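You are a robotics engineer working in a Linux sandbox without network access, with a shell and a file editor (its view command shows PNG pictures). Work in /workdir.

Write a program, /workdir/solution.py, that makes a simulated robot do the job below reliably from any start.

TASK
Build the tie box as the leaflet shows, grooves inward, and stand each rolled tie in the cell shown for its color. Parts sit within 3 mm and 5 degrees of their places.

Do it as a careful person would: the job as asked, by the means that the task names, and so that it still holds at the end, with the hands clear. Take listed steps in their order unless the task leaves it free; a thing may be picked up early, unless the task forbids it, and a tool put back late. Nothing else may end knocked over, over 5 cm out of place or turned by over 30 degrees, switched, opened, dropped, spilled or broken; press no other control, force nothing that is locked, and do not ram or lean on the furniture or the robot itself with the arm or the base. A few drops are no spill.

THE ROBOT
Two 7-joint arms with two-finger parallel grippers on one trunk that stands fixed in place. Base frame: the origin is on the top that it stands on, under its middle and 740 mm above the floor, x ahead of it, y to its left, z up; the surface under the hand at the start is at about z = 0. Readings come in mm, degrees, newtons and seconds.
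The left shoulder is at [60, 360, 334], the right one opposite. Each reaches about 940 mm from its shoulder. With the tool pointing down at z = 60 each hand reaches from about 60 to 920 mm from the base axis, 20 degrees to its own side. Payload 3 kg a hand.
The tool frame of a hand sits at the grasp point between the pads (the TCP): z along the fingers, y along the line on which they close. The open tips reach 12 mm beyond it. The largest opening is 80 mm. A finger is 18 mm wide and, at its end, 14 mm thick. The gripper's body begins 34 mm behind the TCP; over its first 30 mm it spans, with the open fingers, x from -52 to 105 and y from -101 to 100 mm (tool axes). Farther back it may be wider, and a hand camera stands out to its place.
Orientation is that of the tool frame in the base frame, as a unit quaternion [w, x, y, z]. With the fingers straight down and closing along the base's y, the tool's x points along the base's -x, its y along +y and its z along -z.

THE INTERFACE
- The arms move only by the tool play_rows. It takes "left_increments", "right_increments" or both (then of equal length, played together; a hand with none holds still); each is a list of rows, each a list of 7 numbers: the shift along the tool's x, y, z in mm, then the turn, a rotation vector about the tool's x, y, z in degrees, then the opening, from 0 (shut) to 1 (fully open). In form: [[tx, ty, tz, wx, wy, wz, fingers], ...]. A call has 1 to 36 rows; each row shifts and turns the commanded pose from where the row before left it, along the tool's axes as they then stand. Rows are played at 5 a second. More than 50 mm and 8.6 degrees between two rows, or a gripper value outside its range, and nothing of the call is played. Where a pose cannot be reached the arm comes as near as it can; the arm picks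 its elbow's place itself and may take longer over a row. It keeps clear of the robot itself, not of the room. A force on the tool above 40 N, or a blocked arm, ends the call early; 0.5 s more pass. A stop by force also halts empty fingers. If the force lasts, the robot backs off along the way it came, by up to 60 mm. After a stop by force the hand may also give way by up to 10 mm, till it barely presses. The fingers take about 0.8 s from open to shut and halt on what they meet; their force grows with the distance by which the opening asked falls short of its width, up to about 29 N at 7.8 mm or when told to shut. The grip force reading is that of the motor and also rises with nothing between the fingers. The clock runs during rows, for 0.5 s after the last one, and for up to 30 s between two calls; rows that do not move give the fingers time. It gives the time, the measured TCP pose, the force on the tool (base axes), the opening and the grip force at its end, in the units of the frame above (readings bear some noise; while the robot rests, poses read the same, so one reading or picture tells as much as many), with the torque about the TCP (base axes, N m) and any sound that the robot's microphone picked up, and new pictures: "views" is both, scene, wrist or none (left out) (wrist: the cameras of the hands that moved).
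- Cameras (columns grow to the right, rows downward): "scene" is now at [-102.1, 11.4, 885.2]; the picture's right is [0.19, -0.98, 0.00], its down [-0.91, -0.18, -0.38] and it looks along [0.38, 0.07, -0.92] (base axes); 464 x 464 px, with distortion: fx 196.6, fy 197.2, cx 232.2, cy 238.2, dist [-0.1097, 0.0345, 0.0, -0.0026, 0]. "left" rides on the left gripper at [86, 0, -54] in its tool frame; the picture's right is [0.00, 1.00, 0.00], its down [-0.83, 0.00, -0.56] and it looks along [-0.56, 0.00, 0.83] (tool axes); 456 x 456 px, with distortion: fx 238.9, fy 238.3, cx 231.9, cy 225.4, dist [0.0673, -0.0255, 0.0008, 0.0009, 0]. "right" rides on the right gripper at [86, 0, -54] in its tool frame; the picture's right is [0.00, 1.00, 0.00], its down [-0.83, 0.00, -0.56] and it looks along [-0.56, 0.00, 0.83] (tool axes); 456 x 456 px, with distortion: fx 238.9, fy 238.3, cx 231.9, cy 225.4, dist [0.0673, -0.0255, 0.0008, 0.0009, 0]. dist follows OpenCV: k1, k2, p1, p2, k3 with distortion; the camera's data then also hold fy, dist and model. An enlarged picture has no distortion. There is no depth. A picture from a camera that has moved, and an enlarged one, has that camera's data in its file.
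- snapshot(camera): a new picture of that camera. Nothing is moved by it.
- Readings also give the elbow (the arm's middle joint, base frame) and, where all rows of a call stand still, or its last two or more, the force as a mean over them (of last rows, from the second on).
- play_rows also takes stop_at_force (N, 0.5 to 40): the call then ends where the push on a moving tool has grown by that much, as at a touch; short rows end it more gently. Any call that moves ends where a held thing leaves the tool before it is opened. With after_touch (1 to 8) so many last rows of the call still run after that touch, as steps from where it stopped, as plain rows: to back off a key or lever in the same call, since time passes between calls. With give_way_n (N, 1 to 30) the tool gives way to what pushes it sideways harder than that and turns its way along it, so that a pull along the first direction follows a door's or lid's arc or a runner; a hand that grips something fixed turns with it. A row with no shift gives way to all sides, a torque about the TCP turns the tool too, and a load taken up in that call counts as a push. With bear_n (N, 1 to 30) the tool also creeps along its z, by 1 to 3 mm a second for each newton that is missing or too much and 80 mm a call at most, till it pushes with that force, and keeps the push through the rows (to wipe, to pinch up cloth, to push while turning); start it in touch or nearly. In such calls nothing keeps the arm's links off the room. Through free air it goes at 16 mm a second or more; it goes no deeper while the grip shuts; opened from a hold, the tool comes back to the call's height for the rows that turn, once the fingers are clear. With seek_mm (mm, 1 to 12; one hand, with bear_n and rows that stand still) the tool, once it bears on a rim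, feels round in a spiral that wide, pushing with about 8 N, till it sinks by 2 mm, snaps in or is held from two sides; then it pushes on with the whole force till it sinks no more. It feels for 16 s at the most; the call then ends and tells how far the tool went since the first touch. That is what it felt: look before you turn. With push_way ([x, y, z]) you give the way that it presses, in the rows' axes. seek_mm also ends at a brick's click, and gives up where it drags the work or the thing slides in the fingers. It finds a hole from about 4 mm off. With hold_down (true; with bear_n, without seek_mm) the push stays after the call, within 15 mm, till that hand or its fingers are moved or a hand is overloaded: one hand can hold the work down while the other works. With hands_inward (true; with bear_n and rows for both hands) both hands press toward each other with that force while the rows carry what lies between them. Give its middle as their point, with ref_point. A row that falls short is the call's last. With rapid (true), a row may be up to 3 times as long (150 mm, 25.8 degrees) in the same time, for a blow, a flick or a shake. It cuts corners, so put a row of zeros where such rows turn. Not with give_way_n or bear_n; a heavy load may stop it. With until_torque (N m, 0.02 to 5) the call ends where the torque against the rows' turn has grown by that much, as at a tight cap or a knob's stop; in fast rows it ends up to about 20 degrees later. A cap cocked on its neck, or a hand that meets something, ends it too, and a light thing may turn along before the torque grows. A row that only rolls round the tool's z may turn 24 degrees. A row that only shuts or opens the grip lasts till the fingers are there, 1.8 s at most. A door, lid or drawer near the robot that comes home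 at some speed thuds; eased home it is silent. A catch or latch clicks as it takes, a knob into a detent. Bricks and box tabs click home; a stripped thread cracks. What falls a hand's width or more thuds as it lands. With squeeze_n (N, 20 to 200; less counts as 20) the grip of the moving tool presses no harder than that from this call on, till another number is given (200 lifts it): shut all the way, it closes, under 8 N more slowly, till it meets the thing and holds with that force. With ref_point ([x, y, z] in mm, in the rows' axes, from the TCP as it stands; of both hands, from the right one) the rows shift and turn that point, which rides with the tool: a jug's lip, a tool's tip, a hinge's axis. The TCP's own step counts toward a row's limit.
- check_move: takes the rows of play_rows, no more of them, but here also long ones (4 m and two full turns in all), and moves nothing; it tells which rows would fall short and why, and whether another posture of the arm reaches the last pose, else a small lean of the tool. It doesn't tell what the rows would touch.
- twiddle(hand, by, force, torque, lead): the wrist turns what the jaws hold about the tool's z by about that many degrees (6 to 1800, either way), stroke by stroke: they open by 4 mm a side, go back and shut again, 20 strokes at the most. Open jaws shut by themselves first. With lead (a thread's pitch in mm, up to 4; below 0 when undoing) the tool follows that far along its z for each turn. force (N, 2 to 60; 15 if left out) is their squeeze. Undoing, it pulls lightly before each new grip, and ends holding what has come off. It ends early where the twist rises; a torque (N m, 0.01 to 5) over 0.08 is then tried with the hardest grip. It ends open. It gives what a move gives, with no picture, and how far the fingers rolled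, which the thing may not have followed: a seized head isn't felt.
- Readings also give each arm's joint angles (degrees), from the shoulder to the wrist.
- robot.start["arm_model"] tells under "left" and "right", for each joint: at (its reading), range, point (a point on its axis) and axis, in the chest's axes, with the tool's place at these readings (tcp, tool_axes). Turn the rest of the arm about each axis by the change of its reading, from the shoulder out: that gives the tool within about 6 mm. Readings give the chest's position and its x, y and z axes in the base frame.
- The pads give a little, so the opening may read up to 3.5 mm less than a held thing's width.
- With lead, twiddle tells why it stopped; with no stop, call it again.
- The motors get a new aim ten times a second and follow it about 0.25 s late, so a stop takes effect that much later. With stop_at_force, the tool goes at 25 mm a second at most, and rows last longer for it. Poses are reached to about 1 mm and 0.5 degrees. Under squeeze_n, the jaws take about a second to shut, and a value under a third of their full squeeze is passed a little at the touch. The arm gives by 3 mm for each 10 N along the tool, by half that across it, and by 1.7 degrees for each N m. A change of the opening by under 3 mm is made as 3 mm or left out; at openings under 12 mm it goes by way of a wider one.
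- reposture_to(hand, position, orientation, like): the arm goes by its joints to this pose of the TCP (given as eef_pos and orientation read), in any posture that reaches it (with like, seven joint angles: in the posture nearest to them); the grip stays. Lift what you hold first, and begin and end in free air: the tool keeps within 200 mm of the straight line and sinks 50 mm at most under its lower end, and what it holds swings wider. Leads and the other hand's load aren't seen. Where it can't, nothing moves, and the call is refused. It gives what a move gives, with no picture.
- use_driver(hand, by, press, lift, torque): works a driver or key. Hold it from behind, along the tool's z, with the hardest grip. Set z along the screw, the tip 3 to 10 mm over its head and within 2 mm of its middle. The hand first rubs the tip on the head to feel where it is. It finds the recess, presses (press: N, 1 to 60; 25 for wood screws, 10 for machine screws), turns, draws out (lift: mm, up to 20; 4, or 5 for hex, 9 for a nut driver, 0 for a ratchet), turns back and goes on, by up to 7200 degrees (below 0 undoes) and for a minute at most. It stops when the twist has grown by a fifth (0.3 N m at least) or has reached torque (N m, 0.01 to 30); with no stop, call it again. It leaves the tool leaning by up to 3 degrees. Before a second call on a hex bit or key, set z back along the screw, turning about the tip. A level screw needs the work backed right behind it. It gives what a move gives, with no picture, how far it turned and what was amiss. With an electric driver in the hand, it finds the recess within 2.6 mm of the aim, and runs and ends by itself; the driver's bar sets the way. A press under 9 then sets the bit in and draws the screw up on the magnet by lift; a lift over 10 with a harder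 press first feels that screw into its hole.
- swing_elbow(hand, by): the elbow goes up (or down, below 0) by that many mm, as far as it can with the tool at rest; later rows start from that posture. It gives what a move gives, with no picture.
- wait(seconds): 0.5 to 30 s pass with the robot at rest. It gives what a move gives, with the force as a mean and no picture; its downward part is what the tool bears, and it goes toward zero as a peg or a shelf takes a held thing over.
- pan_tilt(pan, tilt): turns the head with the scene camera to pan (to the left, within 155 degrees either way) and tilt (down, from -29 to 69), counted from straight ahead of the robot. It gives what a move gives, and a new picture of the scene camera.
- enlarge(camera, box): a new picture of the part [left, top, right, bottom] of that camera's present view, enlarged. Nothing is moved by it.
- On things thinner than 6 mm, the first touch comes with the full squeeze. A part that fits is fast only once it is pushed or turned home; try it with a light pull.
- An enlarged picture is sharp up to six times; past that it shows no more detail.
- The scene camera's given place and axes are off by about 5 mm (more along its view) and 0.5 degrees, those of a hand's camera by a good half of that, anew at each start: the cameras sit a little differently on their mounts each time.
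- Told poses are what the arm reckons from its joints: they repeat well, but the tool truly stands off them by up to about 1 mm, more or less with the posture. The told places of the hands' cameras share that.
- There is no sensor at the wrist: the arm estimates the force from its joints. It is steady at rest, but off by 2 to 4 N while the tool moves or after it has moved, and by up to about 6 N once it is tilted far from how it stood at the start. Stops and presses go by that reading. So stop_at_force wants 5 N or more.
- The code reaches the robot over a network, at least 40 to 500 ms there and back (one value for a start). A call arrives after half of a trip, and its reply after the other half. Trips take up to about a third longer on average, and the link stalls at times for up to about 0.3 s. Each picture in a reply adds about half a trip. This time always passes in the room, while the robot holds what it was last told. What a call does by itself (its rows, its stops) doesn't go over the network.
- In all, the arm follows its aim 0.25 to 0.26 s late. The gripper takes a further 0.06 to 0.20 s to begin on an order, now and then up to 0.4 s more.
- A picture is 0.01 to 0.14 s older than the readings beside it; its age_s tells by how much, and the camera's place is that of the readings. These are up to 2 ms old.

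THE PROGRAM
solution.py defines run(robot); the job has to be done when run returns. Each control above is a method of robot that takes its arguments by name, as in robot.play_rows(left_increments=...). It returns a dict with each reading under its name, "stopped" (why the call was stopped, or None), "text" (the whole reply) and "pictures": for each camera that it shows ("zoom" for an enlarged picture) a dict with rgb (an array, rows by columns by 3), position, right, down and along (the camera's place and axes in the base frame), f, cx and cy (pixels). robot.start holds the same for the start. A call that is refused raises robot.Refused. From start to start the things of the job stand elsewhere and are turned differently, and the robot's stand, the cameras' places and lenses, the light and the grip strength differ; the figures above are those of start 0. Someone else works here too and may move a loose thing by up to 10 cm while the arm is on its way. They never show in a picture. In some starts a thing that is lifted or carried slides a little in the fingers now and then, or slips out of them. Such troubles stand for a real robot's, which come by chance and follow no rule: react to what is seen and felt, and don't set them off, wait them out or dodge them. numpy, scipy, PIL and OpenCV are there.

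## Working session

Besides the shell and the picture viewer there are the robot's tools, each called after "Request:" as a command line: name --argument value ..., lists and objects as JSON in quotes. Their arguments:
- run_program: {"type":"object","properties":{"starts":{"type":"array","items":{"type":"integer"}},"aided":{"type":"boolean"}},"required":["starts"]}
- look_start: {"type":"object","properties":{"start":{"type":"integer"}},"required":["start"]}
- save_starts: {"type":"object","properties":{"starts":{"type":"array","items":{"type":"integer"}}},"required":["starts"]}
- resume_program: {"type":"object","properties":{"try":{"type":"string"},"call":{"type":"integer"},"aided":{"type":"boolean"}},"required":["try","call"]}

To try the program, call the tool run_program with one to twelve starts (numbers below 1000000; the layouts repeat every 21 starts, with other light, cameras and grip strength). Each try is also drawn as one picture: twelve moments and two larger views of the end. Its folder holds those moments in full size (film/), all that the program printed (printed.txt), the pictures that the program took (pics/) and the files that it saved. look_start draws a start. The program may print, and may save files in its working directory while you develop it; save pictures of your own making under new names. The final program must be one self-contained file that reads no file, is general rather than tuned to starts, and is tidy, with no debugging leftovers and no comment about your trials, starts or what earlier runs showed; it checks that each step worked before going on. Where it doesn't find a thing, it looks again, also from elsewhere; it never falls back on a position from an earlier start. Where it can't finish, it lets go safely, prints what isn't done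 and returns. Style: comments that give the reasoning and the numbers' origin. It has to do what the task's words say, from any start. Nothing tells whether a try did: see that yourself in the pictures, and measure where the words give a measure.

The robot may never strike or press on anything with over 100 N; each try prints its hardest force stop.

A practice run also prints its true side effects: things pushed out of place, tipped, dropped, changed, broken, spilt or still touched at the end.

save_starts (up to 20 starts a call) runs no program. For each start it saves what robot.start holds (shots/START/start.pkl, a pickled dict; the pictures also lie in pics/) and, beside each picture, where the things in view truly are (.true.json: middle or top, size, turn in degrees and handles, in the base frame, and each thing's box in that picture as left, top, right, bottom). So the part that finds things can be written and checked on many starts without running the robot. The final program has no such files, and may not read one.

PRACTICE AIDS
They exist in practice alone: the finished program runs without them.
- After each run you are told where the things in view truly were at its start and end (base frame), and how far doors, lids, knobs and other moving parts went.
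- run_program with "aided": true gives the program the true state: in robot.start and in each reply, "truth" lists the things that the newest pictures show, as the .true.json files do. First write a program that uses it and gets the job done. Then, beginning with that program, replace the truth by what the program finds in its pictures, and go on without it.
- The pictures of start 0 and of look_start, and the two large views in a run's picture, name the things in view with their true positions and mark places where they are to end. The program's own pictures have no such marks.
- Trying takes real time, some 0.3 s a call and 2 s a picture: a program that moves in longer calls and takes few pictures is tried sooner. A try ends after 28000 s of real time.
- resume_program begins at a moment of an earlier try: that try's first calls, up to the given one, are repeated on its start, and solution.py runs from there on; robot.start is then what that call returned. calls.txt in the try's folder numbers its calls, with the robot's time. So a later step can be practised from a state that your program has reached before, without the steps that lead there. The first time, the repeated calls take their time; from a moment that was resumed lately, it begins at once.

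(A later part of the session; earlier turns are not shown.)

```bash
cd /workdir && cat src/e_vision.py
```

```text
# ---------------------------------------------------------------------------------------------- finding things by colour

# Colours as measured against the table top, which takes out each camera's cast and exposure:
# log(red / green), log(blue / green), the tolerance of these two, and the range of log(brightness).
COLOURS = {
    'table': (0, 0, .09, -1, .7), 'red': (1.15, .2, .42, -2, .5), 'blue': (-.25, .75, .3, -2, .5),
    'yellow': (.33, -.95, .3, -1.2, .8), 'green': (-.6, -.3, .27, -2, .2), 'purple': (.52, .8, .27, -2, .5),
    'white': (.12, .1, .08, -.25, 1.2), 'felt': (.17, .02, .08, -.3, .6), 'post': (.38, -.36, .16, -1.3, .6),
    'dark wood': (.44, -.14, .17, -1.5, -.2), 'red wood': (.75, -.35, .24, -2.2, .1), 'pale wood': (.27, -.25, .13, -.9, .7),
    'teal': (-.7, .05, .3, -2, 0)}
CELL = 4    # of the grid on which things are searched; it covers the table
GRID = np.stack(np.meshgrid(np.arange(-140, 760, CELL), np.arange(-820, 900, CELL), indexing='ij'), -1).astype(float)


def tints(picture):
    """The picture in the terms of COLOURS."""
    log = np.log(cv2.GaussianBlur(picture.rgb, (0, 0), 1) + 3)
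    tint = np.dstack([log[..., 0] - log[..., 1], log[..., 2] - log[..., 1], log.mean(-1)])
    pale_green = norm(tint[..., :2] - (-.14, -.16)) < .13
    return tint - (np.median(tint[pale_green], 0) if pale_green.mean() > .02 else (-.12, -.17, np.median(tint[..., 2])))


def likeness(tint, colour):
    red, blue, tolerance, dark, bright = COLOURS[colour]
    lit = np.clip(np.minimum(tint[..., 2] - dark, bright - tint[..., 2]) / .15 + .5, 0, 1)
    return (np.clip(2.5 - 1.5 * norm(tint[..., :2] - (red, blue)) / tolerance, 0, 1) * lit).astype(np.float32)


def covered(picture, points, solids, grow):
    """Which points are hidden in the picture by the robot or by one of the solids."""
    rays = points - picture.eye
    hidden = np.zeros(len(points), bool)
    for solid in solids:
        hidden |= solid.hides(picture.eye, points, grow)
    for solid, margin in picture.screens:
        hidden |= solid.hides(picture.eye, points, margin)
    centres, lengths = picture.spheres[:, :3] - picture.eye, norm(rays)[:, None]
    along = np.clip(rays / lengths @ centres.T, 0, lengths)
    misses = norm(centres) ** 2 - 2 * along * (rays / lengths @ centres.T) + along ** 2
    return hidden | (misses < picture.spheres[:, 3] ** 2).any(1)


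class Evidence:
    """Where on the table some pictures show which colour, leaving out the robot and the things already explained."""

    def __init__(self, pictures):
        self.pictures, self.tints = pictures, [tints(picture) for picture in pictures]
        pixels = lattice(*[np.arange(1.5, len(pictures[0].rgb) + 8, 4)] * 2, [0])[:, 1::-1]
        self.grounds = [picture.on_level(pixels, 0) for picture in pictures]
        self.hidden = [covered(picture, ground, [], 0) for picture, ground in zip(pictures, self.grounds)]

    def explain(self, solids):
        for picture, ground, hidden in zip(self.pictures, self.grounds, self.hidden):
            for solid in solids:
                hidden |= solid.hides(picture.eye, ground, 4)

    def level(self, colour, z):
        """How much each cell of the grid, at height z, looks like the colour, and whether it is seen at all."""
        total = np.zeros(GRID.shape, np.float32)
        for picture, tint, hidden in zip(self.pictures, self.tints, self.hidden):
            side = round(len(hidden) ** .5)
            seen = cv2.resize(1 - hidden.reshape(side, side).astype(np.float32), None, fx=4, fy=4)[:len(tint), :len(tint)]
            corner = np.r_[GRID[0, 0], z] - picture.eye
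            rays = picture.pose[:3, :3].T @ np.c_[(0, CELL, 0), (CELL, 0, 0), corner]
            lens = np.array([[picture.f, 0, picture.centre[0]], [0, picture.f, picture.centre[1]], [0, 0, 1]])
            warped = cv2.warpPerspective(np.dstack([likeness(tint, colour) * seen, seen]), lens @ rays, GRID.shape[1::-1],
                                         flags=cv2.INTER_LINEAR | cv2.WARP_INVERSE_MAP)
            total += warped * ((GRID - GRID[0, 0]) @ picture.pose[:2, 2] + corner @ picture.pose[:3, 2] > 0)[..., None]
        return total[..., 0] / np.maximum(total[..., 1], 1), np.minimum(total[..., 1], 1)

    def patch(self, colour, allowed):
        """The place with most of that colour on it, and what share of a square of 20 mm that is."""
        share = np.where(allowed, cv2.blur(self.level(colour, 12)[0], (5, 5)), 0)
        return share.max(), GRID[np.unravel_index(share.argmax(), share.shape)]

    def best(self, shape, allowed=True, rest=np.eye(4), turns=None):
        """The score (1 at best) and the pose of the best match.  What is not seen counts a little for it."""
        layers = {}
        for colour, weight, points in shape.marks:
            for x, y, z in apply(rest, points):
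                layers.setdefault((colour, round(z / 2) * 2), []).append((x, y, weight / len(points)))
        maps = {key: self.level(*key) for key in layers}
        maps = {key: like + .3 * (1 - seen) for key, (like, seen) in maps.items()}
        half = int(max(norm(np.array(points)[:, :2]).max() for points in layers.values()) / CELL) + 1
        found = []
        for turn in turns or shape.turns:
            score = 0
            for key, points in layers.items():
                kernel = np.zeros((2 * half + 1,) * 2, np.float32)
                cells = np.round(np.array(points)[:, :2] @ rot(2, turn)[:2, :2].T / CELL).astype(int) + half
                np.add.at(kernel, tuple(cells.T), np.array(points)[:, 2])
                score = score + cv2.filter2D(maps[key], -1, kernel, borderType=cv2.BORDER_REPLICATE)
            score = np.where(allowed, cv2.GaussianBlur(score, (3, 3), 0), -1)
            at = np.unravel_index(score.argmax(), score.shape)
            found.append((float(score[at]), upright(*GRID[at], 0, turn) @ rest))
        return max(found, key=lambda match: match[0])


# ---------------------------------------------------------------------------------------------- measuring things by edges

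def gradients(picture):
    """The colour gradients along the picture's columns and rows, and the least one that stands for an edge."""
    if picture.gradients is None:
        smooth = cv2.GaussianBlur(picture.rgb, (0, 0), .9)
        du, dv = (cv2.Sobel(smooth, -1, *order, scale=1 / 8) for order in ((1, 0), (0, 1)))
        grain = np.percentile(np.hypot(norm(du), norm(dv)), 30)
        picture.gradients = du, dv, 1.5 * grain + .008 * smooth.mean(-1)
    return picture.gradients


def visible_edges(picture, shape, pose, solids, spacing):
    """Points about `spacing` pixels apart on those edges that the picture should show, and their directions."""
    edges, eye = shape.edges, apply(inv(pose), picture.eye)
    ends = picture.pixels(apply(pose, edges))
    counts = np.clip(norm(ends[:, 1] - ends[:, 0]) / spacing, 0, 200).round().astype(int)
    index = np.repeat(np.arange(len(edges)), counts)
    share = np.concatenate([(np.arange(count) + .5) / max(count, 1) for count in counts])
    ways = edges[index, 1] - edges[index, 0]
    points = edges[index, 0] + share[:, None] * ways
    placed = apply(pose, points)
    keep = picture.inside(picture.pixels(placed), 4) & ((placed - picture.eye) @ picture.pose[:3, 2] > 15)
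    for solid in shape.blocks:
        keep &= ~solid.hides(eye, points, -.3)
    keep[keep] = ~covered(picture, placed[keep], solids, .7)
    return points[keep], ways[keep] / norm(ways[keep])[:, None]


def normals_of(picture, pose, points, ways):
    pixels = picture.pixels(apply(pose, points))
    along = picture.pixels(apply(pose, points + ways)) - pixels
    return pixels, along[:, ::-1] * (-1, 1) / (norm(along)[:, None] + 1e-9)


def search(picture, shape, pose, ranges, solids):
    """Tries a grid of shifts and turns within `ranges`, then finer ones, for the pose whose edges lie best on
    the picture's.  Returns the length of edge that agrees, in pixels, and that pose."""
    du, dv, floor = gradients(picture)
    uu, vv, uv = (du * du).sum(-1), (dv * dv).sum(-1), (du * dv).sum(-1)
    # Edges as vectors of twice their angle, so that they can be blurred; strong ones count no more than clear ones.
    field = np.dstack([uu - vv, 2 * uv]) / (uu + vv + (2.5 * floor) ** 2)[..., None]
    pixel = norm(apply(pose, (0, 0, shape.height / 2)) - picture.eye) / picture.f
    levers = np.r_[1, 1, 1, np.radians([max(shape.size, shape.height) * .7] * 2 + [shape.size * .7])]
    spans = np.array(ranges) * levers
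    while True:
        step = max(spans.max() / (5 if (spans > 0).sum() < 4 else 3), .8 * pixel)
        points, ways = visible_edges(picture, shape, pose, solids, max(5, step / pixel))
        if len(points) < 6:
            return 0, pose
        moves = np.array(list(itertools.product(*[np.linspace(-s, s, 2 * int(np.ceil(s / step)) + 1) for s in spans]))) / levers
        turns = pose[:3, :3] @ Rotation.from_rotvec(moves[:, 3:], degrees=True).as_matrix()
        pixels = picture.pixels(points @ np.swapaxes(turns, 1, 2) + apply(pose, moves[:, None, :3]))
        x, y = normals_of(picture, pose, points, ways)[1].T
        blurred = cv2.GaussianBlur(field, (0, 0), max(.6 * step / pixel, .6))
        scores = (picture.sample(blurred, pixels) * np.c_[x * x - y * y, 2 * x * y]).sum((1, 2))
        pose = pose @ motion(moves[scores.argmax()])
        if step <= 1.5 * pixel:
            return 5 * scores.max(), pose
        spans = np.minimum(spans, 1.5 * step)


def match_edges(picture, shape, pose, solids, reach):
    """For points on the model's edges, the nearest edge in the picture within `reach` pixels across them.

    Returns the points that have one, the normals, the edges' places along these, and the directions of all edges tried.
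    """
    points, ways = visible_edges(picture, shape, pose, solids, 4)
    if not len(points):
        return points, np.zeros((0, 2)), np.zeros(0), ways
    pixels, normals = normals_of(picture, pose, points, ways)
    du, dv, floor = gradients(picture)
    steps = np.arange(-reach - .5, reach + .6, .5)
    probes = pixels[:, None, None] + normals[:, None, None] * steps[:, None, None] + (normals[:, ::-1] * (-1, 1))[:, None, None] * [[-1.5], [0], [1.5]]
    across = norm((picture.sample(du, probes) * normals[:, 0, None, None, None] + picture.sample(dv, probes) * normals[:, 1, None, None, None]).mean(2))
    across /= picture.sample(floor, pixels)[:, None]
    before, here, after = across[:, :-2], across[:, 1:-1], across[:, 2:]
    merit = np.where((here > before) & (here >= after) & (here > 1.3), np.sqrt(here) * np.exp(-(steps[1:-1] / reach) ** 2), 0)
    rows, best = np.arange(len(points)), merit.argmax(1)
    before, here, after = before[rows, best], here[rows, best], after[rows, best]
    offsets = steps[1:-1][best] + .25 * (before - after) / np.minimum(before - 2 * here + after, -1e-6)
    found = merit.max(1) > 0
    return points[found], normals[found], ((pixels * normals).sum(1) + offsets)[found], np.vstack([ways[found], ways[~found]])


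def misfit(picture, pose, matches):
    points, normals, places, _ = matches
    return (picture.pixels(apply(pose, points)) * normals).sum(1) - places


def fit(pictures, shape, pose, spread, solids, prior=None):
    """Refines a nearly right pose.  `spread` tells how far it may be off `prior` along and about its own axes.

    Returns the pose, the share of its visible edges that lie on edges of the pictures, and their length in pixels.
    A wrong pose may well fit all edges of one direction, so the share is held to that of the worse direction.
    """
    prior, spread = pose if prior is None else prior, np.maximum(spread, 1e-3)
    for reach in 4, 3, 2:
        matches = [match_edges(picture, shape, pose, solids, reach) for picture in pictures]
        for _ in range(3):
            errors = np.array([np.concatenate([misfit(picture, pose @ motion(v), m) for picture, m in zip(pictures, matches)])
                               for v in np.vstack([np.zeros(6), .01 * np.eye(6)])])
            J, weights = (errors[1:] - errors[0]) / .01, 1 / (1 + (errors[0] / (.25 * reach)) ** 2)
            pose = pose @ motion(np.linalg.solve(J * weights @ J.T + np.diag(spread ** -2.),
                                                 difference(pose, prior) / spread ** 2 - J * weights @ errors[0]))
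    agreeing = np.abs(errors[0]) < 1.2
    tried, good = np.vstack([m[3] for m in matches]), np.vstack([m[3][:len(m[0])] for m in matches])[agreeing]
    by_direction = ((good ** 2).sum(0) + 8) / ((tried ** 2).sum(0) + 8)    # a few points prove nothing
    return pose, min(len(good) / max(len(tried), 1), by_direction[:2].min() + .1), 4 * len(good)


def find_roll(picture, pose, reach, solids):
    """Finds the middle of a tie's top, round which the lines of its spiral run, within `reach` mm of the pose.

    Returns the pose and how well the edges there run round it: 0.55 to 0.8 on a tie, under 0.25 elsewhere.
    """
    step, radius = .5, 22
    span = np.arange(-reach - radius, reach + radius + .1, step)
    points = apply(pose, lattice(span, span, [75]))
    pixels = picture.pixels(points)
    top = np.log(picture.sample(picture.rgb.max(-1), pixels) + 3).reshape(len(span), -1)
    slope = np.stack(np.gradient(cv2.GaussianBlur(top, (0, 0), 1.2)), -1) @ (1, 1j)
    seen = (picture.inside(pixels) & ~covered(picture, points, solids, 1)).reshape(top.shape)
    around = lattice(*[np.arange(-radius, radius + .1, step)] * 2, [0]) @ (1, 1j, 0)
    band = (np.abs(around) > 6) & (np.abs(around) < radius)
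    kernel = (band * np.exp(-2j * np.angle(around))).reshape(round(len(around) ** .5), -1) / band.sum()
    scores = fftconvolve(seen * slope ** 2 / (np.abs(slope) ** 2 + .02 ** 2), kernel, 'valid').real
    best = np.array(np.unravel_index(scores.argmax(), scores.shape))
    return pose @ frame((*(best * step - reach), 0)), scores.max()


def calibrate(camera, pictures, base, solids, camera_spread, base_spread):
    """Finds how the camera truly sits, from pictures of the base, and corrects the base's pose with it."""
    matches = []
    for picture in pictures:
        pose = search(picture, BASE, base.pose, (16, 16, 0, 0, 0, 3), solids)[1]
        pose = search(picture, BASE, pose, (8, 8, 10, 0, 0, 1), solids)[1]
        pose, share, length = fit([picture], BASE, pose, (9, 9, 6, 1, 1, 3), solids)
        if share < .75 or length < 100:
            raise Trouble(f'the {camera.name} camera does not see the base clearly')
        matches.append(match_edges(picture, BASE, pose, solids, 2))
    # Besides, each view may be off a little by itself, as the arm's told poses are.
    spread = np.r_[camera_spread, base_spread, np.tile([.3] * 3 + [.06] * 3, len(pictures))]

    def errors(scaled):
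        v = (scaled * spread).reshape(-1, 6)
        for picture, own in zip(pictures, v[2:]):
            picture.pose = picture.told @ motion(v[0] + own)
        pixels = np.concatenate([misfit(picture, base.pose @ motion(v[1]), m) for picture, m in zip(pictures, matches)])
        return np.r_[np.arcsinh(3 * pixels) / 3, scaled]

    result = least_squares(errors, np.zeros(len(spread)))
    v = (result.x * spread).reshape(-1, 6)
    if np.abs(v[2:, :3]).max() > 1.5:
        raise Trouble(f'the views of the {camera.name} camera do not agree')
    camera.correction, base.pose = motion(v[0]), base.pose @ motion(v[1])
    for picture in pictures:
        picture.pose = picture.told @ camera.correction
    return result, v


# ---------------------------------------------------------------------------------------------- parts that have fallen

def votes(picture, colour, things):
    """For every second pixel: how far the view is free, and how well (up to 1) or badly (down to -1) a part of
    that colour would explain the pixel, compared with what is known to be there."""
    tint = tints(picture)[::2, ::2]
    ground = picture.on_level(lattice(*[2 * np.arange(len(tint))] * 2, [0])[:, 1::-1], 0)
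    tint, free = tint.reshape(-1, 3), np.ones(len(ground))
    known, like = likeness(tint, 'table'), likeness(tint, colour)
    for thing in things:
        entry = np.min([solid.entry(picture.eye, ground, 1) for solid in thing.solids], 0)
        front = entry < free
        free[front] = entry[front]
        known[front] = np.max([likeness(tint[front], mark[0]) for mark in thing.shape.marks], 0)
    hidden = covered(picture, ground, [], 0)
    layers = np.c_[free * norm(ground - picture.eye), ~hidden * (like - np.maximum(known, 1 - like))]
    return layers.astype(np.float32).reshape(round(len(ground) ** .5), -1, 2)


def find_anyhow(pictures, shape, things, spot, reach):
    """Finds a part by its colour in pictures from different sides, however it lies within `reach` mm of the spot.

    Many random poses each climb to where the part's outline covers most of its colour; the worst drop out on the way.
    Returns the best score (about 1 if all is seen well) and the last few poses.
    """
    random, hull = np.random.default_rng(0), shape.hull[0]
    skin = apply(hull.pose, random.uniform(-1, 1, (20000, 3)) * (hull.half + 1))
    skin = skin[np.abs(hull.distance(skin)) < 1][:700]
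    normals = np.stack([hull.distance(skin + d) - hull.distance(skin - d) for d in .05 * np.eye(3)], -1) * 10
    skin -= normals * hull.distance(skin)[:, None] + hull.pose[:3, 3]
    sharp = [votes(picture, shape.marks[0][0], things) for picture in pictures]

    def blurred(mm):
        sigmas = [max(mm * picture.f / norm(picture.eye - (*spot, 20)) / 2, .5) for picture in pictures]
        return [np.dstack([layers[..., 0], cv2.GaussianBlur(layers[..., 1], (0, 0), sigma)]) for layers, sigma in zip(sharp, sigmas)]

    def score(maps, points, normals=None):
        total = 0
        for picture, layers in zip(pictures, maps):
            rays, pixels = picture.eye - points, picture.pixels(points)
            free, vote = np.moveaxis(picture.sample(layers, pixels / 2), -1, 0)
            facing = 1 if normals is None else np.maximum((normals * rays).sum(-1), 0) / norm(rays)
            total = total + facing * vote * (picture.inside(pixels) & (norm(rays) < free + 5))
        return 4 * total.mean(-1) / len(pictures)    # a convex body shows a quarter of its skin

    middles = random.uniform((*(spot - reach), 3), (*(spot + reach), 110), (40000, 3))
    middles = middles[np.argsort(-score(blurred(3), middles[:, None]))[random.integers(600, size=800) ** 2 // 600]]
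    turns = Rotation.random(800, random_state=0).as_matrix()
    turns[::2] = rot(2, random.uniform(0, 360, 400)) @ rot(0, random.choice((0, 90), 400))    # standing or lying flat
    levers = np.sqrt((hull.half ** 2).sum() - hull.half ** 2)
    for step, keep in (14, 400), (10, 200), (7, 100), (5, 50), (3, 24), (2, 12), (1, 6):
        maps, count = blurred(step / 2), int(100 + 600 / step)
        for _ in range(5):
            moves = random.normal(0, step, (len(middles), 6, 6)) * (random.random((len(middles), 6, 6)) < .5)
            moves[:, 0] = 0
            middles = middles[:, None] + moves[..., :3]
            turns = turns[:, None] @ Rotation.from_rotvec(moves[..., 3:].reshape(-1, 3) / levers).as_matrix().reshape(-1, 6, 3, 3)
            axes = np.swapaxes(turns, -1, -2)
            scores = score(maps, skin[:count] @ axes + middles[..., None, :], normals[:count] @ axes)
            best = np.arange(len(scores)), scores.argmax(1)
            middles, turns, scores = middles[best], turns[best], scores[best]
        order = np.argsort(-scores)[:keep]
        middles, turns = middles[order], turns[order]
    return scores.max(), [frame(middle, R) @ inv(shape.middle) for middle, R in zip(middles, turns)]


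def top_shows(picture, pose, solids):
    """1 if the picture shows a post's brass dot or its socket where the pose has them, -1 if the other way round, else 0."""
    for sign, z in (1, POST.height), (-1, 0):
        points = apply(pose, np.vstack([core(2, [z]), ring([(-8, -8), (-8, 0), (0, -8), (-8, 8), (8, -8)], [z])]))
        ray, pixels = picture.eye - points[0], picture.pixels(points)
        if sign * pose[:3, 2] @ ray > .25 * norm(ray) and picture.inside(pixels).all() and not covered(picture, points, solids, 0).any():
            blue = picture.sample(tints(picture), pixels)[:, 1]
            return sign if blue[:9].mean() - blue[9:].mean() < -.3 else -sign    # the dot has 0.5 to 0.7 less than the wood
    return 0


def at_rest(shape, pose, tolerance):
    """The pose in which the part lies or stands flat on the table, if that is within the tolerance, else the given one."""
    if shape.round:
        pose = pose @ upright(0, 0, 0, np.degrees(np.arctan2(pose[2, 1], pose[2, 0])))
    up = pose[2, :3]
    face = np.sign(up) * (np.abs(up) == np.abs(up).max())
    R = pose[:3, :3] @ Rotation.align_vectors([up], [face])[0].as_matrix()
    rest = upright(*(pose @ shape.middle)[:2, 3]) @ shape.resting(R)
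    points = shape.edges.reshape(-1, 3)
    return rest if norm(apply(rest, points) - apply(pose, points)).max() < tolerance else pose


def measure_anyhow(pictures, shape, poses, solids):
    """Picks the best of some rough poses by the part's edges, and tells which way round it is.  None if none fits."""
    if shape.round:    # a tie's two ends are alike
        pose = poses[0] if poses[0][2, 2] > 0 else shape.turned_over(poses[0], rot(0, 180))
        return at_rest(shape, pose, 12)

    def best(poses):
        return max((fit(pictures, shape, pose, (4, 4, 4, 6, 6, 6), solids) for pose in poses), key=lambda result: result[1] * result[2])

    flips = rot(2, np.arange(0, 360, 90)) if shape is POST else [np.eye(3), *(rot(axis, 180) for axis in range(3))]
    pose = best([shape.turned_over(pose, R) for pose in poses for R in flips])[0]
    pose, share, length = best([shape.turned_over(pose, R) for R in flips])
    log('  anyhow %.2f %d' % (share, length), [top_shows(picture, pose, solids) for picture in pictures] if shape is POST else '')  #D
    if shape is POST and sum(top_shows(picture, pose, solids) for picture in pictures) < 0:
        pose = shape.turned_over(pose, POST_END_FOR_END)
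    elif shape.thickness == 9 and pose[2, 2] < 0:    # a wall's two edges are alike
        pose = shape.turned_over(pose, rot(1, 180))
    return at_rest(shape, pose, 2.5) if share > .55 and length > 200 else None
```

```bash
cd /workdir && cat src/f_plan.py src/g_look.py
```

```text
# ---------------------------------------------------------------------------------------------- planning

def turned(T, angles):
    return [T @ upright(0, 0, 0, angle) for angle in angles]


def same_poses(shape, pose):
    """The poses in which the part looks and serves the same as in this one."""
    if shape.round:
        return turned(pose, range(0, 360, 15))
    return turned(pose, (0, 180) if shape.half[1] < 3 else (0,))    # dividers have no inner side


def grips(shape):
    """Ways to hold a part, best first: (cost, pose of the tool in the part's frame).

    The hand may lean about the line on which it closes, so the pads still lie flat; that lets it reach beside
    the mast and close to its own shoulder.  At a positive lean the camera's side is the higher one.
    """
    found = []
    for lean in 0, 10, 20, 30, 40, 50, -10, -18:
        cost = abs(lean) * (.8 if lean > 0 else 1.5) + max(lean - 30, 0)
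        height = shape.height - 9 + 6 * np.sin(np.radians(abs(lean)))
        if shape.round:
            places = [(0, 0, 0)]
        elif shape is POST:
            places = [(0, 0, yaw) for yaw in range(0, 360, 90)]
        else:
            # A board's end is measured best straight below the camera, and has to be in its view.
            below = (rot(1, lean) @ CAMERA)[0]
            ends = np.arange(86, 30, -14)
            places = [(.4 * abs(end - below) + .5 * max(abs(shape.half[0] - end) - 20, 0), side * (end - shape.half[0]), 90 - 90 * side)
                      for end in np.r_[ends, ends[0] + 14] for side in (1, -1)
                      if (end * np.cos(np.radians(lean)) < CAMERA[0] + 1 if lean >= 0 else end < 80)]
        found += [(cost + more, frame((x, 0, height), rot(2, yaw) @ FINGERS_DOWN @ rot(1, lean))) for more, x, yaw in places]
    return sorted(found, key=lambda grip: grip[0])


def turning_grips(shape):
    """Ways to hold a part that has fallen over, best first.

    A board is taken by its edges, off the middle, which leaves room for the other hand to take it over.
    A post or tie is taken from the side and turned about the line on which the jaws close.  The gripper clears the
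    table at leans from -45 to 70 degrees, so one grip serves for a quarter turn; the last ones are for a part on its head.
    """
    if shape.long:
        found = [(abs(lean) + abs(x) / 5, frame((x, face * (13.7 + abs(lean) / 12 - shape.half[1]), shape.half[2]),
                                                rot(0, 90 * face) @ rot(2, yaw) @ rot(1, lean)))
                 for lean in (0, -12, 15, 30) for x in (35, -35, 50, -50) for face in (1, -1) for yaw in (0, 180)]
    else:
        top = shape.height - 13
        found = [(cost, frame((0, 0, height), rot(2, yaw) @ FINGERS_DOWN @ rot(1, lean)) @ frame((0, 0, -5 if shape is POST else -1)))
                 for cost, lean, height in ((0, 68, top), (10, 62, top), (10, -40, top), (20, -45, top), (30, 74, top),
                                            (150, 90, shape.half[2]), (150, -90, shape.half[2]), (170, 138, 13), (170, -112, 13))
                 for yaw in range(0, 360, 360 if shape.round else 90)]
    return sorted(found, key=lambda grip: grip[0])


def span(shape, grip):
    """The part's width between the pads."""
    return 2 * np.abs(grip[:3, 1]).round() @ shape.half


def opening(shape, grip):
    """How far the jaws open to take a part; the boards stand too close in the rack for more."""
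    return span(shape, grip) + (7 if span(shape, grip) < 10 else 14)


def load_spheres(shape, pose):
    """Spheres that hold a part at that pose."""
    radius = max(13, shape.half[1] * 1.25)
    xs = np.linspace(-1, 1, int(shape.half[0] / 10) + 1) * (shape.half[0] - 8) if shape.long else [0]
    centres = apply(pose, lattice(xs, [0], np.linspace(radius - 4, shape.height + 4 - radius, 3)))
    return np.c_[centres, np.full(len(centres), radius)]


class Move:
    """A plan to carry a part: the hand, its grip, the poses from and to, and the ways down to both."""

    def __init__(self, cost=np.inf, hand=None, grip=None, source=None, target=None, pick=None, place=None):
        self.cost, self.hand, self.grip, self.source, self.target = cost, hand, grip, source, target
        self.pick, self.place = pick, place


class Table:
    """What stands where, and how the arms can get at it."""

    def __init__(self, hands):
        self.hands = hands
        self.things = []
        self.room = []         # the walls
        self.kept_free = []    # where nothing may be put down

    def other(self, hand):
        return self.hands[1 - self.hands.index(hand)]

    def solids(self, *but):
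        return [solid for thing in self.things if thing not in but for solid in thing.solids]

    def hiders(self, *but):
        """The same with what the hands hold."""
        return self.solids(*but) + [solid.moved(hand.pose @ hand.in_hand) for hand in self.hands
                                    if hand.held and hand.held not in but for solid in hand.held.shape.hull]

    def space(self, hand, width, but=(), load=None, other=None):
        """The space for one arm while the other stands at rest, or as the spheres `other` tell."""
        idle = self.other(hand)
        top = block((-300, 1000), (-1000, 1000), (-50, 0))
        return Space(hand.arm, self.hiders(hand.held, *but) + [top], MAST + idle.arm.preserve() + self.room,
                     idle.spheres(idle.rest) if other is None else other, width, load)

    def plan(self, thing, targets, but=(), ways_to_hold=grips):
        """The best move of the thing to each of the targets, as if the things `but` were not there."""
        shape, moves = thing.shape, [Move() for _ in targets]
        lift = shape.height + 14 if shape.long else 55    # a board has to clear the tops of the others

        def best_way(space, pose, grip, lift):
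            return min(((*space.way_down(same @ grip, lift), same) for same in same_poses(shape, pose)), key=lambda way: way[0])

        for hand in self.hands:
            for cost, grip in ways_to_hold(shape):
                if cost + 5 >= max(move.cost for move in moves):
                    break
                taking, leaving = (self.space(hand, width, [thing, *but]) for width in (opening(shape, grip), span(shape, grip) + LET_GO))
                pick = best_way(taking, thing.pose, grip, lift)
                for i, target in enumerate(targets):
                    if cost + pick[0] + 5 < moves[i].cost:
                        place = best_way(leaving, target, grip, 92 if shape.round else 72 if shape.long else 55)
                        if cost + pick[0] + place[0] < moves[i].cost:
                            moves[i] = Move(cost + pick[0] + place[0], hand, grip, pick[3], place[3], pick[1:3], place[1:3])
        return moves

    def approach(self, grasps, width, but, lift=55):
        """The easiest of the tool poses `grasps`, given as (cost, pose): the hand (or None), the pose and the way down."""
        best = np.inf, None, None, (None, None)
        for hand in self.hands:
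            space = self.space(hand, width, but)
            for cost, grasp in grasps:
                if cost + 5 < best[0]:
                    more, *way = space.way_down(grasp, lift)
                    best = min(best, (cost + more, hand, grasp, way), key=lambda option: option[0])
        return best[1:]

    def free_spots(self, shape, count):
        """Places on the table with room round them, within easy reach of both arms if that can be."""
        points = lattice(range(200, 600, 20), range(-560, 561, 20), [15])
        room = np.min([solid.distance(points) for solid in self.solids() + self.room + self.kept_free], 0) - shape.size
        shoulders = np.array([norm(points[:, :2] - hand.arm.shoulder[:2]) for hand in self.hands])
        merit = np.minimum(room, 70) - .1 * np.abs(shoulders - 470).min(0) - .03 * shoulders.max(0)
        merit[(room < 15) | (norm(points[:, :2]) < 230) | (shoulders.min(0) < 270)] = -np.inf
        spots = []
        while len(spots) < count and np.isfinite(merit.max()):
            spots.append(points[merit.argmax(), :2])
            merit[norm(points[:, :2] - spots[-1]) < 70] = -np.inf
        return spots


LET_GO = 6    # how much wider than a part the jaws open to leave it

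# The leaflet's steps 2 to 6: the places in the base's frame, all with the grooves inward.
STEPS = [
    ('corner post', [upright(x * PEG[0], y * PEG[1], FLOOR, yaw) for x, y, yaw in ((-1, -1, 0), (1, -1, 90), (1, 1, 180), (-1, 1, 270))]),
    ('long wall', [upright(0, -PEG[1], FLOOR, 0), upright(0, PEG[1], FLOOR, 180)]),
    ('short wall', [upright(PEG[0], 0, FLOOR, 90), upright(-PEG[0], 0, FLOOR, 270)]),
    ('long divider', [upright(0, 0, FLOOR)]),
    ('cross divider', [upright(x * PITCH / 2, 0, FLOOR, 90) for x in (-1, 1)])]
# Steps 7 and 8: the back row of cells, then the front row.
CELLS = [upright(x * PITCH, y * PITCH / 2, FLOOR) for y in (1, -1) for x in (-1, 0, 1)]


# ---------------------------------------------------------------------------------------------- looking about

# Where the scene camera cannot see: before the shoulders, round the mast and beside the arms' feet.
BLIND_SPOTS = [(190, -440), (100, 0), (200, 420), (0, -100), (0, 100), (60, -240), (60, 240), (200, -600), (480, -300), (400, 60)]


class Lookout(Table):
    """Moves the arms about and keeps the poses of all things up to date."""

    def __init__(self, robot):
        super().__init__([Hand(robot, name) for name in ('left', 'right')])
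        self.robot, self.scene = robot, Camera(robot, 'scene')
        self.base = self.rack = self.leaflet = None
        self.on_table = True
        self.doubts = []    # spots where something may stand that was not seen well
        self.leads = []     # (how likely, spot) where a part may lie that has fallen

    def named(self, name):
        return [thing for thing in self.things if thing.name == name]

    def mask(self, picture, hand=None, tool=None):
        """Notes in the picture what parts of the robot may be in view."""
        picture.screens = [(solid, 6) for solid in MAST + self.hands[0].arm.foot() + self.hands[1].arm.foot()]
        picture.spheres = np.vstack([h.spheres(h.q)[:14 if h is hand else None] for h in self.hands]) + (0, 0, 0, 8)
        if hand:
            picture.screens += [(solid.moved(tool), 1.5) for solid in hand_blocks(hand.width)]
        return picture

    def shoot(self, hand=None, points=None):
        """A picture of the points by the hand's camera, or by the scene camera."""
        picture = (hand or self.scene).shoot(points)
        return self.mask(picture, hand, hand and hand.pose)

    def share_seen(self, picture, points, *but):
        ahead = (points - picture.eye) @ picture.pose[:3, 2] > 15
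        return np.mean(ahead & picture.inside(picture.pixels(points)) & ~covered(picture, points, self.hiders(*but), 0))

    def go(self, hand, q):
        """Brings the arm to the posture q."""
        if hand.posture is not q:
            idle, load = self.other(hand), hand.held and load_spheres(hand.held.shape, hand.in_hand)
            for posture in self.space(hand, hand.width, (), load, idle.spheres(idle.q)).route(hand.q, q):
                hand.reposture(posture)
            hand.posture = q
            hand.settle()

    def travel(self, hand, q):
        """The same after the other arm has got out of the way."""
        self.go(self.other(hand), self.other(hand).rest)
        self.go(hand, q)

    def viewpoints(self, hands, points, distance, but=()):
        """Where the hands' cameras see the points from, as (cost, hand, posture, tool pose), best first."""
        # The fingers leave the view free from -9 to 51 degrees off the tool's z.
        centre, found = CAMERA + distance * rot(1, -21)[:, 2], []
        for hand in hands:
            space, view = self.space(hand, hand.width), copy.copy(hand.camera.view)
            for yaw, lean, roll in itertools.product(range(0, 360, 30), (21, 0, 45), (0, -25, 25)):
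                R = rot(2, yaw) @ FINGERS_DOWN @ rot(1, lean) @ rot(0, roll)
                T = frame(points.mean(0) - R @ centre, R)
                if (lean == 21 or not roll) and space.hand_gap(T) > 35 and space.tool_spheres(T, False)[0][:, 2].min() > 125:
                    view.pose = T @ hand.mount
                    cost = (150 * (1 - self.share_seen(self.mask(view, hand, T), points, *but)) + .8 * np.hypot(lean - 21, roll)
                            + 25 * (self.other(hand).posture is not self.other(hand).rest))
                    found += [(cost + more, hand, q, T) for more, q in space.best_postures(T, 1, hand.q)]
        if not found:
            raise Trouble('no camera gets a view')
        return sorted(found, key=lambda option: option[0])

    def go_and_see(self, points, distance, but=(), rank=0):
        """Brings the hand that sees the points best to its viewpoint, or to a later choice, and returns that hand."""
        options = self.viewpoints(self.hands, points, distance, but)
        _, hand, q, _ = options[3 * rank % len(options)]
        self.travel(hand, q)
        return hand

    def views(self, options, count, points):
        """Pictures of the points from good ones of these viewpoints, as unlike each other as can be."""
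        def unlike(A, B):
            return .8 * min(norm(difference(A, B)[3:]), 60) + .5 * min(norm(apply(A, CAMERA) - apply(B, CAMERA)), 150)

        pictures, taken = [], []
        for _ in range(count):
            _, hand, q, T = min(options, key=lambda o: o[0] + .2 * np.abs(o[2] - o[1].q).max() - min([200] + [unlike(t, o[3]) for t in taken]))
            self.travel(hand, q)
            taken.append(T)
            pictures.append(self.shoot(hand, points))
        return pictures

    def locate(self, picture, thing, reach, turns=(0,), turn=4):
        """Measures a loose part that stands within `reach` mm of its pose, and within `turn` degrees of one of `turns`.

        False if the picture does not show it there.
        """
        solids = self.hiders(thing)
        if thing.shape.round:
            pose, score = find_roll(picture, thing.pose, reach, solids)
            found = score > .4 and norm(pose[:3, 3] - thing.pose[:3, 3]) < reach
        else:
            origin = level(thing.pose @ thing.shape.middle, thing.pose[2, 3])
            shape = together([thing], origin)
            tries = sorted((search(picture, shape, pose, (reach, reach, 0, 0, 0, turn), solids) for pose in turned(origin, turns)),
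                           key=lambda result: -result[0])
            # The height is known, but left as free as the camera's own is unsure.
            pose, score, length = max((fit([picture], shape, pose, (5, 5, .5, 0, 0, turn), solids) for _, pose in tries[:4]),
                                      key=lambda result: result[1] * result[2])
            pose, found = level(pose, origin[2, 3]) @ inv(origin) @ thing.pose, score > .6 and length > 100
        log('  locate', thing.name, '%.2f' % score, found, pose[:2, 3], difference(thing.pose, pose)[[0, 1, 5]])  #D
        if found:
            thing.pose = pose
        return found

    def look_closely(self, hand, thing, reach):
        """Measures a standing part in an enlargement, however it is turned."""
        picture = self.shoot(hand, thing.corners(reach + 6))
        return self.locate(picture, thing, reach, range(0, 360, 30), 15)

    def spare(self):
        """The parts that are not in the box yet."""
        return [thing for thing in self.things if thing.name in KIT and thing.seat is None]

    def loose(self):
        """The ties and posts among them that stand upright."""
        return [thing for thing in self.spare() if thing.name in LOOSE and not thing.fallen]

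    def missing(self):
        held = [hand.held.name for hand in self.hands if hand.held]
        return [name for name, (_, count) in KIT.items() if len(self.named(name)) + held.count(name) < count]

    def forget(self, thing):
        """Gives up what was known of a part's pose, so that it is searched for."""
        self.things.remove(thing)
        self.leads.append((1, thing.spot))

    def take_stock(self, hand, pictures):
        """Checks the ties and posts that these pictures show, forgets those that are gone and finds missing ones."""
        evidence = Evidence(pictures)
        for thing in self.loose():
            top = apply(thing.pose, core(thing.shape.half[0], [thing.shape.height + .5]))
            picture = max(pictures, key=lambda picture: self.share_seen(picture, top, thing))
            blur = norm(top[0] - picture.eye) / picture.f    # mm per pixel
            if self.share_seen(picture, top, thing) < 1 or blur > (1 if hand else 2.5):
                continue
            if hand:
                there = self.locate(picture, thing, 6)
            else:
                there = evidence.best(thing.shape, norm(GRID - thing.spot) < 7, frame((0, 0, thing.pose[2, 3])))[0] > .6
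            if not there and not self.look_closely(hand, thing, 16):
                self.things.remove(thing)
                self.doubts.append(thing.spot)
        evidence.explain(self.hiders())
        for name in self.missing():
            shape, allowed = KIT[name][0], self.on_table
            for _ in range(7 * (name in LOOSE)):
                room = np.min([solid.distance(np.dstack([GRID, np.full(GRID.shape[:2], 10)])) for solid in self.solids()], 0)
                score, pose = evidence.best(shape, allowed & (room > shape.half[0] - 6))
                if score < .56 or name not in self.missing():
                    break
                thing = Thing(name, shape, pose)
                if self.look_closely(hand, thing, 16 if shape.round else 10):
                    self.things.append(thing)
                    evidence.explain(thing.solids)
                else:
                    self.doubts.append(thing.spot)
                    allowed = allowed & (norm(GRID - thing.spot) > 30)
        for name in self.missing():
            self.leads.append(evidence.patch(KIT[name][0].marks[0][0], self.on_table))

    def look_for_fallen(self, spot):
        """Finds missing parts round the spot, however they lie: roughly from two sides, then closely from three."""
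        around = ring(circle(110, 8) + spot, [20])
        wide = self.views(self.viewpoints(self.hands, around, 330), 2, None)
        for name in self.missing():
            shape = KIT[name][0]
            score, poses = find_anyhow(wide, shape, self.things, spot, 170)
            thing = Thing(name, shape, poses[0])
            log('FALLEN?', name, spot, '%.2f' % score, thing.spot, 'tilt %.0f' % tilt_of(thing.pose))  #D
            if score > .15:
                close = self.views(self.viewpoints(self.hands, thing.corners(), 200 + shape.size / 2), 3, thing.corners(35))
                score, poses = find_anyhow(close + wide, shape, self.things, thing.spot, 50)
                thing.pose = measure_anyhow(close, shape, poses, self.hiders())
                log('FALLEN', name, '%.2f' % score, thing.pose is not None and ((thing.pose @ shape.middle)[:3, 3], thing.pose[2, :3], yaw_of(thing.pose)))  #D
                if thing.pose is not None and score > (.45 if shape.round else 0):
                    self.things.append(thing)

    def follow_leads(self):
        while self.missing() and max([lead[0] for lead in self.leads], default=0) > .4:
            _, spot = max(self.leads, key=lambda lead: lead[0])
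            self.leads = [lead for lead in self.leads if norm(lead[1] - spot) > 60]
            self.look_for_fallen(spot)

    def park(self):
        """Brings both arms to where they hide the least from the scene camera."""
        self.travel(self.hands[0], self.hands[1].rest)

    def overview(self):
        """Three enlargements of the scene camera that together show the table."""
        self.park()
        return [self.shoot(None, lattice((-60, 600), (y - 270, y + 270), (0, 75))) for y in (-380, 70, 500)]

    def search_table(self):
        """Looks for missing parts: where one was lost, from above, then with the hands' cameras, from two sides if need be."""
        self.follow_leads()
        for rank in range(2):
            if self.missing():
                self.take_stock(None, self.overview())
            for spot in self.doubts[-4:] + BLIND_SPOTS:
                if self.missing():
                    hand = self.go_and_see(ring(circle(35, 8) + spot, [30]), 270, rank=rank)
                    self.take_stock(hand, [self.shoot(hand)])
            self.follow_leads()
        self.doubts, self.leads = [], []
        if self.missing():
            raise Trouble('cannot find: ' + ', '.join(self.missing()))

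    def survey(self):
        """Finds the table's edges and everything on it, and calibrates the cameras."""
        for hand in self.hands:    # up and back, away from whatever may stand on the table
            x, y, z = hand.pose[:3, 3]
            hand.move(raised(hand.pose, 40), frame((min(x, x / 2 + 280), y, max(z, 390)), hand.pose[:3, :3]), step=45)
        self.park()
        evidence = Evidence([self.shoot()])
        green = cv2.blur(evidence.level('table', 0)[0], (9, 9)) > .8
        xs, ys = GRID[green.sum(1) > 25, 0, 0], GRID[0, green.sum(0) > 25, 1]
        self.on_table = ((GRID > (xs[0], ys[0])) & (GRID < (xs[-1], ys[-1]))).all(-1)
        # The table stands against the back wall and 200 mm from the wall on the right.
        self.room = [block((xs[-1], 2000), (-2000, 2000), (-100, 1500)), block((-900, 2000), (-2000, ys[0] - 170), (-100, 1500))]
        score, pose = evidence.best(CAN, self.on_table)
        if score > .55:
            self.things.append(Thing('spray can', CAN, pose))

        tiles = self.overview()
        evidence = Evidence(tiles)
        for name, shape in ('leaflet', LEAFLET), ('base', BASE), ('rack', RACK):
            score, pose = evidence.best(shape, self.on_table)
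            self.things.append(Thing(name, shape, pose))
            evidence.explain([solid.moved(pose) for solid in shape.blocks])
        self.leaflet, self.base, self.rack = self.things[-3:]
        self.things += [Thing(name, BOARDS[name], self.rack.pose @ T) for name, T in RACKED]

        for hand in self.hands:
            options = self.viewpoints([hand], apply(self.base.pose, ring(rectangle(104, 68), [FLOOR])), 250, [self.base])
            pictures = self.views(options, 4, self.base.corners(25))
            calibrate(hand.camera, pictures, self.base, self.solids(self.base), [3] * 3 + [.4] * 3, (15, 15, .3, .03, .03, 3))
        # Brass reflects less blue than the wood does on the far side.
        blues = [np.mean([picture.sample(tints(picture), picture.pixels(apply(pose, PLATE)))[:, 1] for picture in pictures])
                 for pose in turned(self.base.pose, (0, 180))]
        self.base.pose = turned(self.base.pose, (0, 180))[np.argmin(blues)]
        calibrate(self.scene, tiles[1:2], self.base, self.solids(self.base), [6] * 3 + [.6] * 3, [.01] * 6)

        hand = self.go_and_see(self.rack.corners(), 330, self.racked() + [self.rack])
        self.find_rack(self.shoot(hand, self.rack.corners(30)), 26, 6)
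        self.search_table()

    def racked(self):
        return [thing for thing in self.things if thing.name in BOARDS and thing.seat is None
                and self.rack.solids[0].distance(thing.pose[:3, 3]) < 0]

    def find_rack(self, picture, reach, turn):
        boards = self.racked()
        shape, solids = together(boards, self.rack.pose), self.hiders(*boards)
        pose = search(picture, shape, self.rack.pose, (reach, reach, 0, 0, 0, turn), solids)[1]
        pose, share, _ = fit([picture], shape, pose, (5, 5, 0, 0, 0, 2), solids)
        log('rack', share, difference(self.rack.pose, pose))  #D
        shift = pose @ inv(self.rack.pose)
        for thing in boards + [self.rack]:
            thing.pose = shift @ thing.pose

    def read_leaflet(self):
        """The colours that the leaflet's view from above shows in the cells."""
        spots = np.array([PLAN_SCALE * ring(circle(16, 12) + cell[:2, 3], [0]) for cell in CELLS])
        known = np.array([COLOURS[colour][:2] for colour in TIES])
        known -= known.mean(0)
        for attempt in range(4):
            plan = self.leaflet.pose @ PLAN
            hand = self.go_and_see(apply(plan, spots.mean(1)), 260, [self.leaflet], attempt - 1) if attempt else self.park()
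            picture = self.shoot(hand, apply(plan, lattice((-130, 130), (-70, 70), [0])))
            solids = self.hiders(self.leaflet)
            pose = search(picture, LEAFLET, self.leaflet.pose, (20, 20, 0, 0, 0, 4), solids)[1]
            pose, share, _ = fit([picture], LEAFLET, pose, (8, 8, 6, 1, 1, 3), solids)
            seen = np.median(picture.sample(tints(picture), picture.pixels(apply(pose @ PLAN, spots)))[..., :2], 1)
            seen -= seen.mean(0)    # print is paler than silk, so only the pattern of the colours is compared
            order = linear_sum_assignment(-seen @ known.T)[1]
            log('leaflet', share, (seen * known[order]).sum() / norm(seen.ravel()) / norm(known.ravel()), order, difference(self.leaflet.pose, pose))  #D
            if share > .6 and (seen * known[order]).sum() > .9 * norm(seen.ravel()) * norm(known.ravel()):
                return [list(TIES)[i] for i in order]
        raise Trouble('cannot read the leaflet')
```

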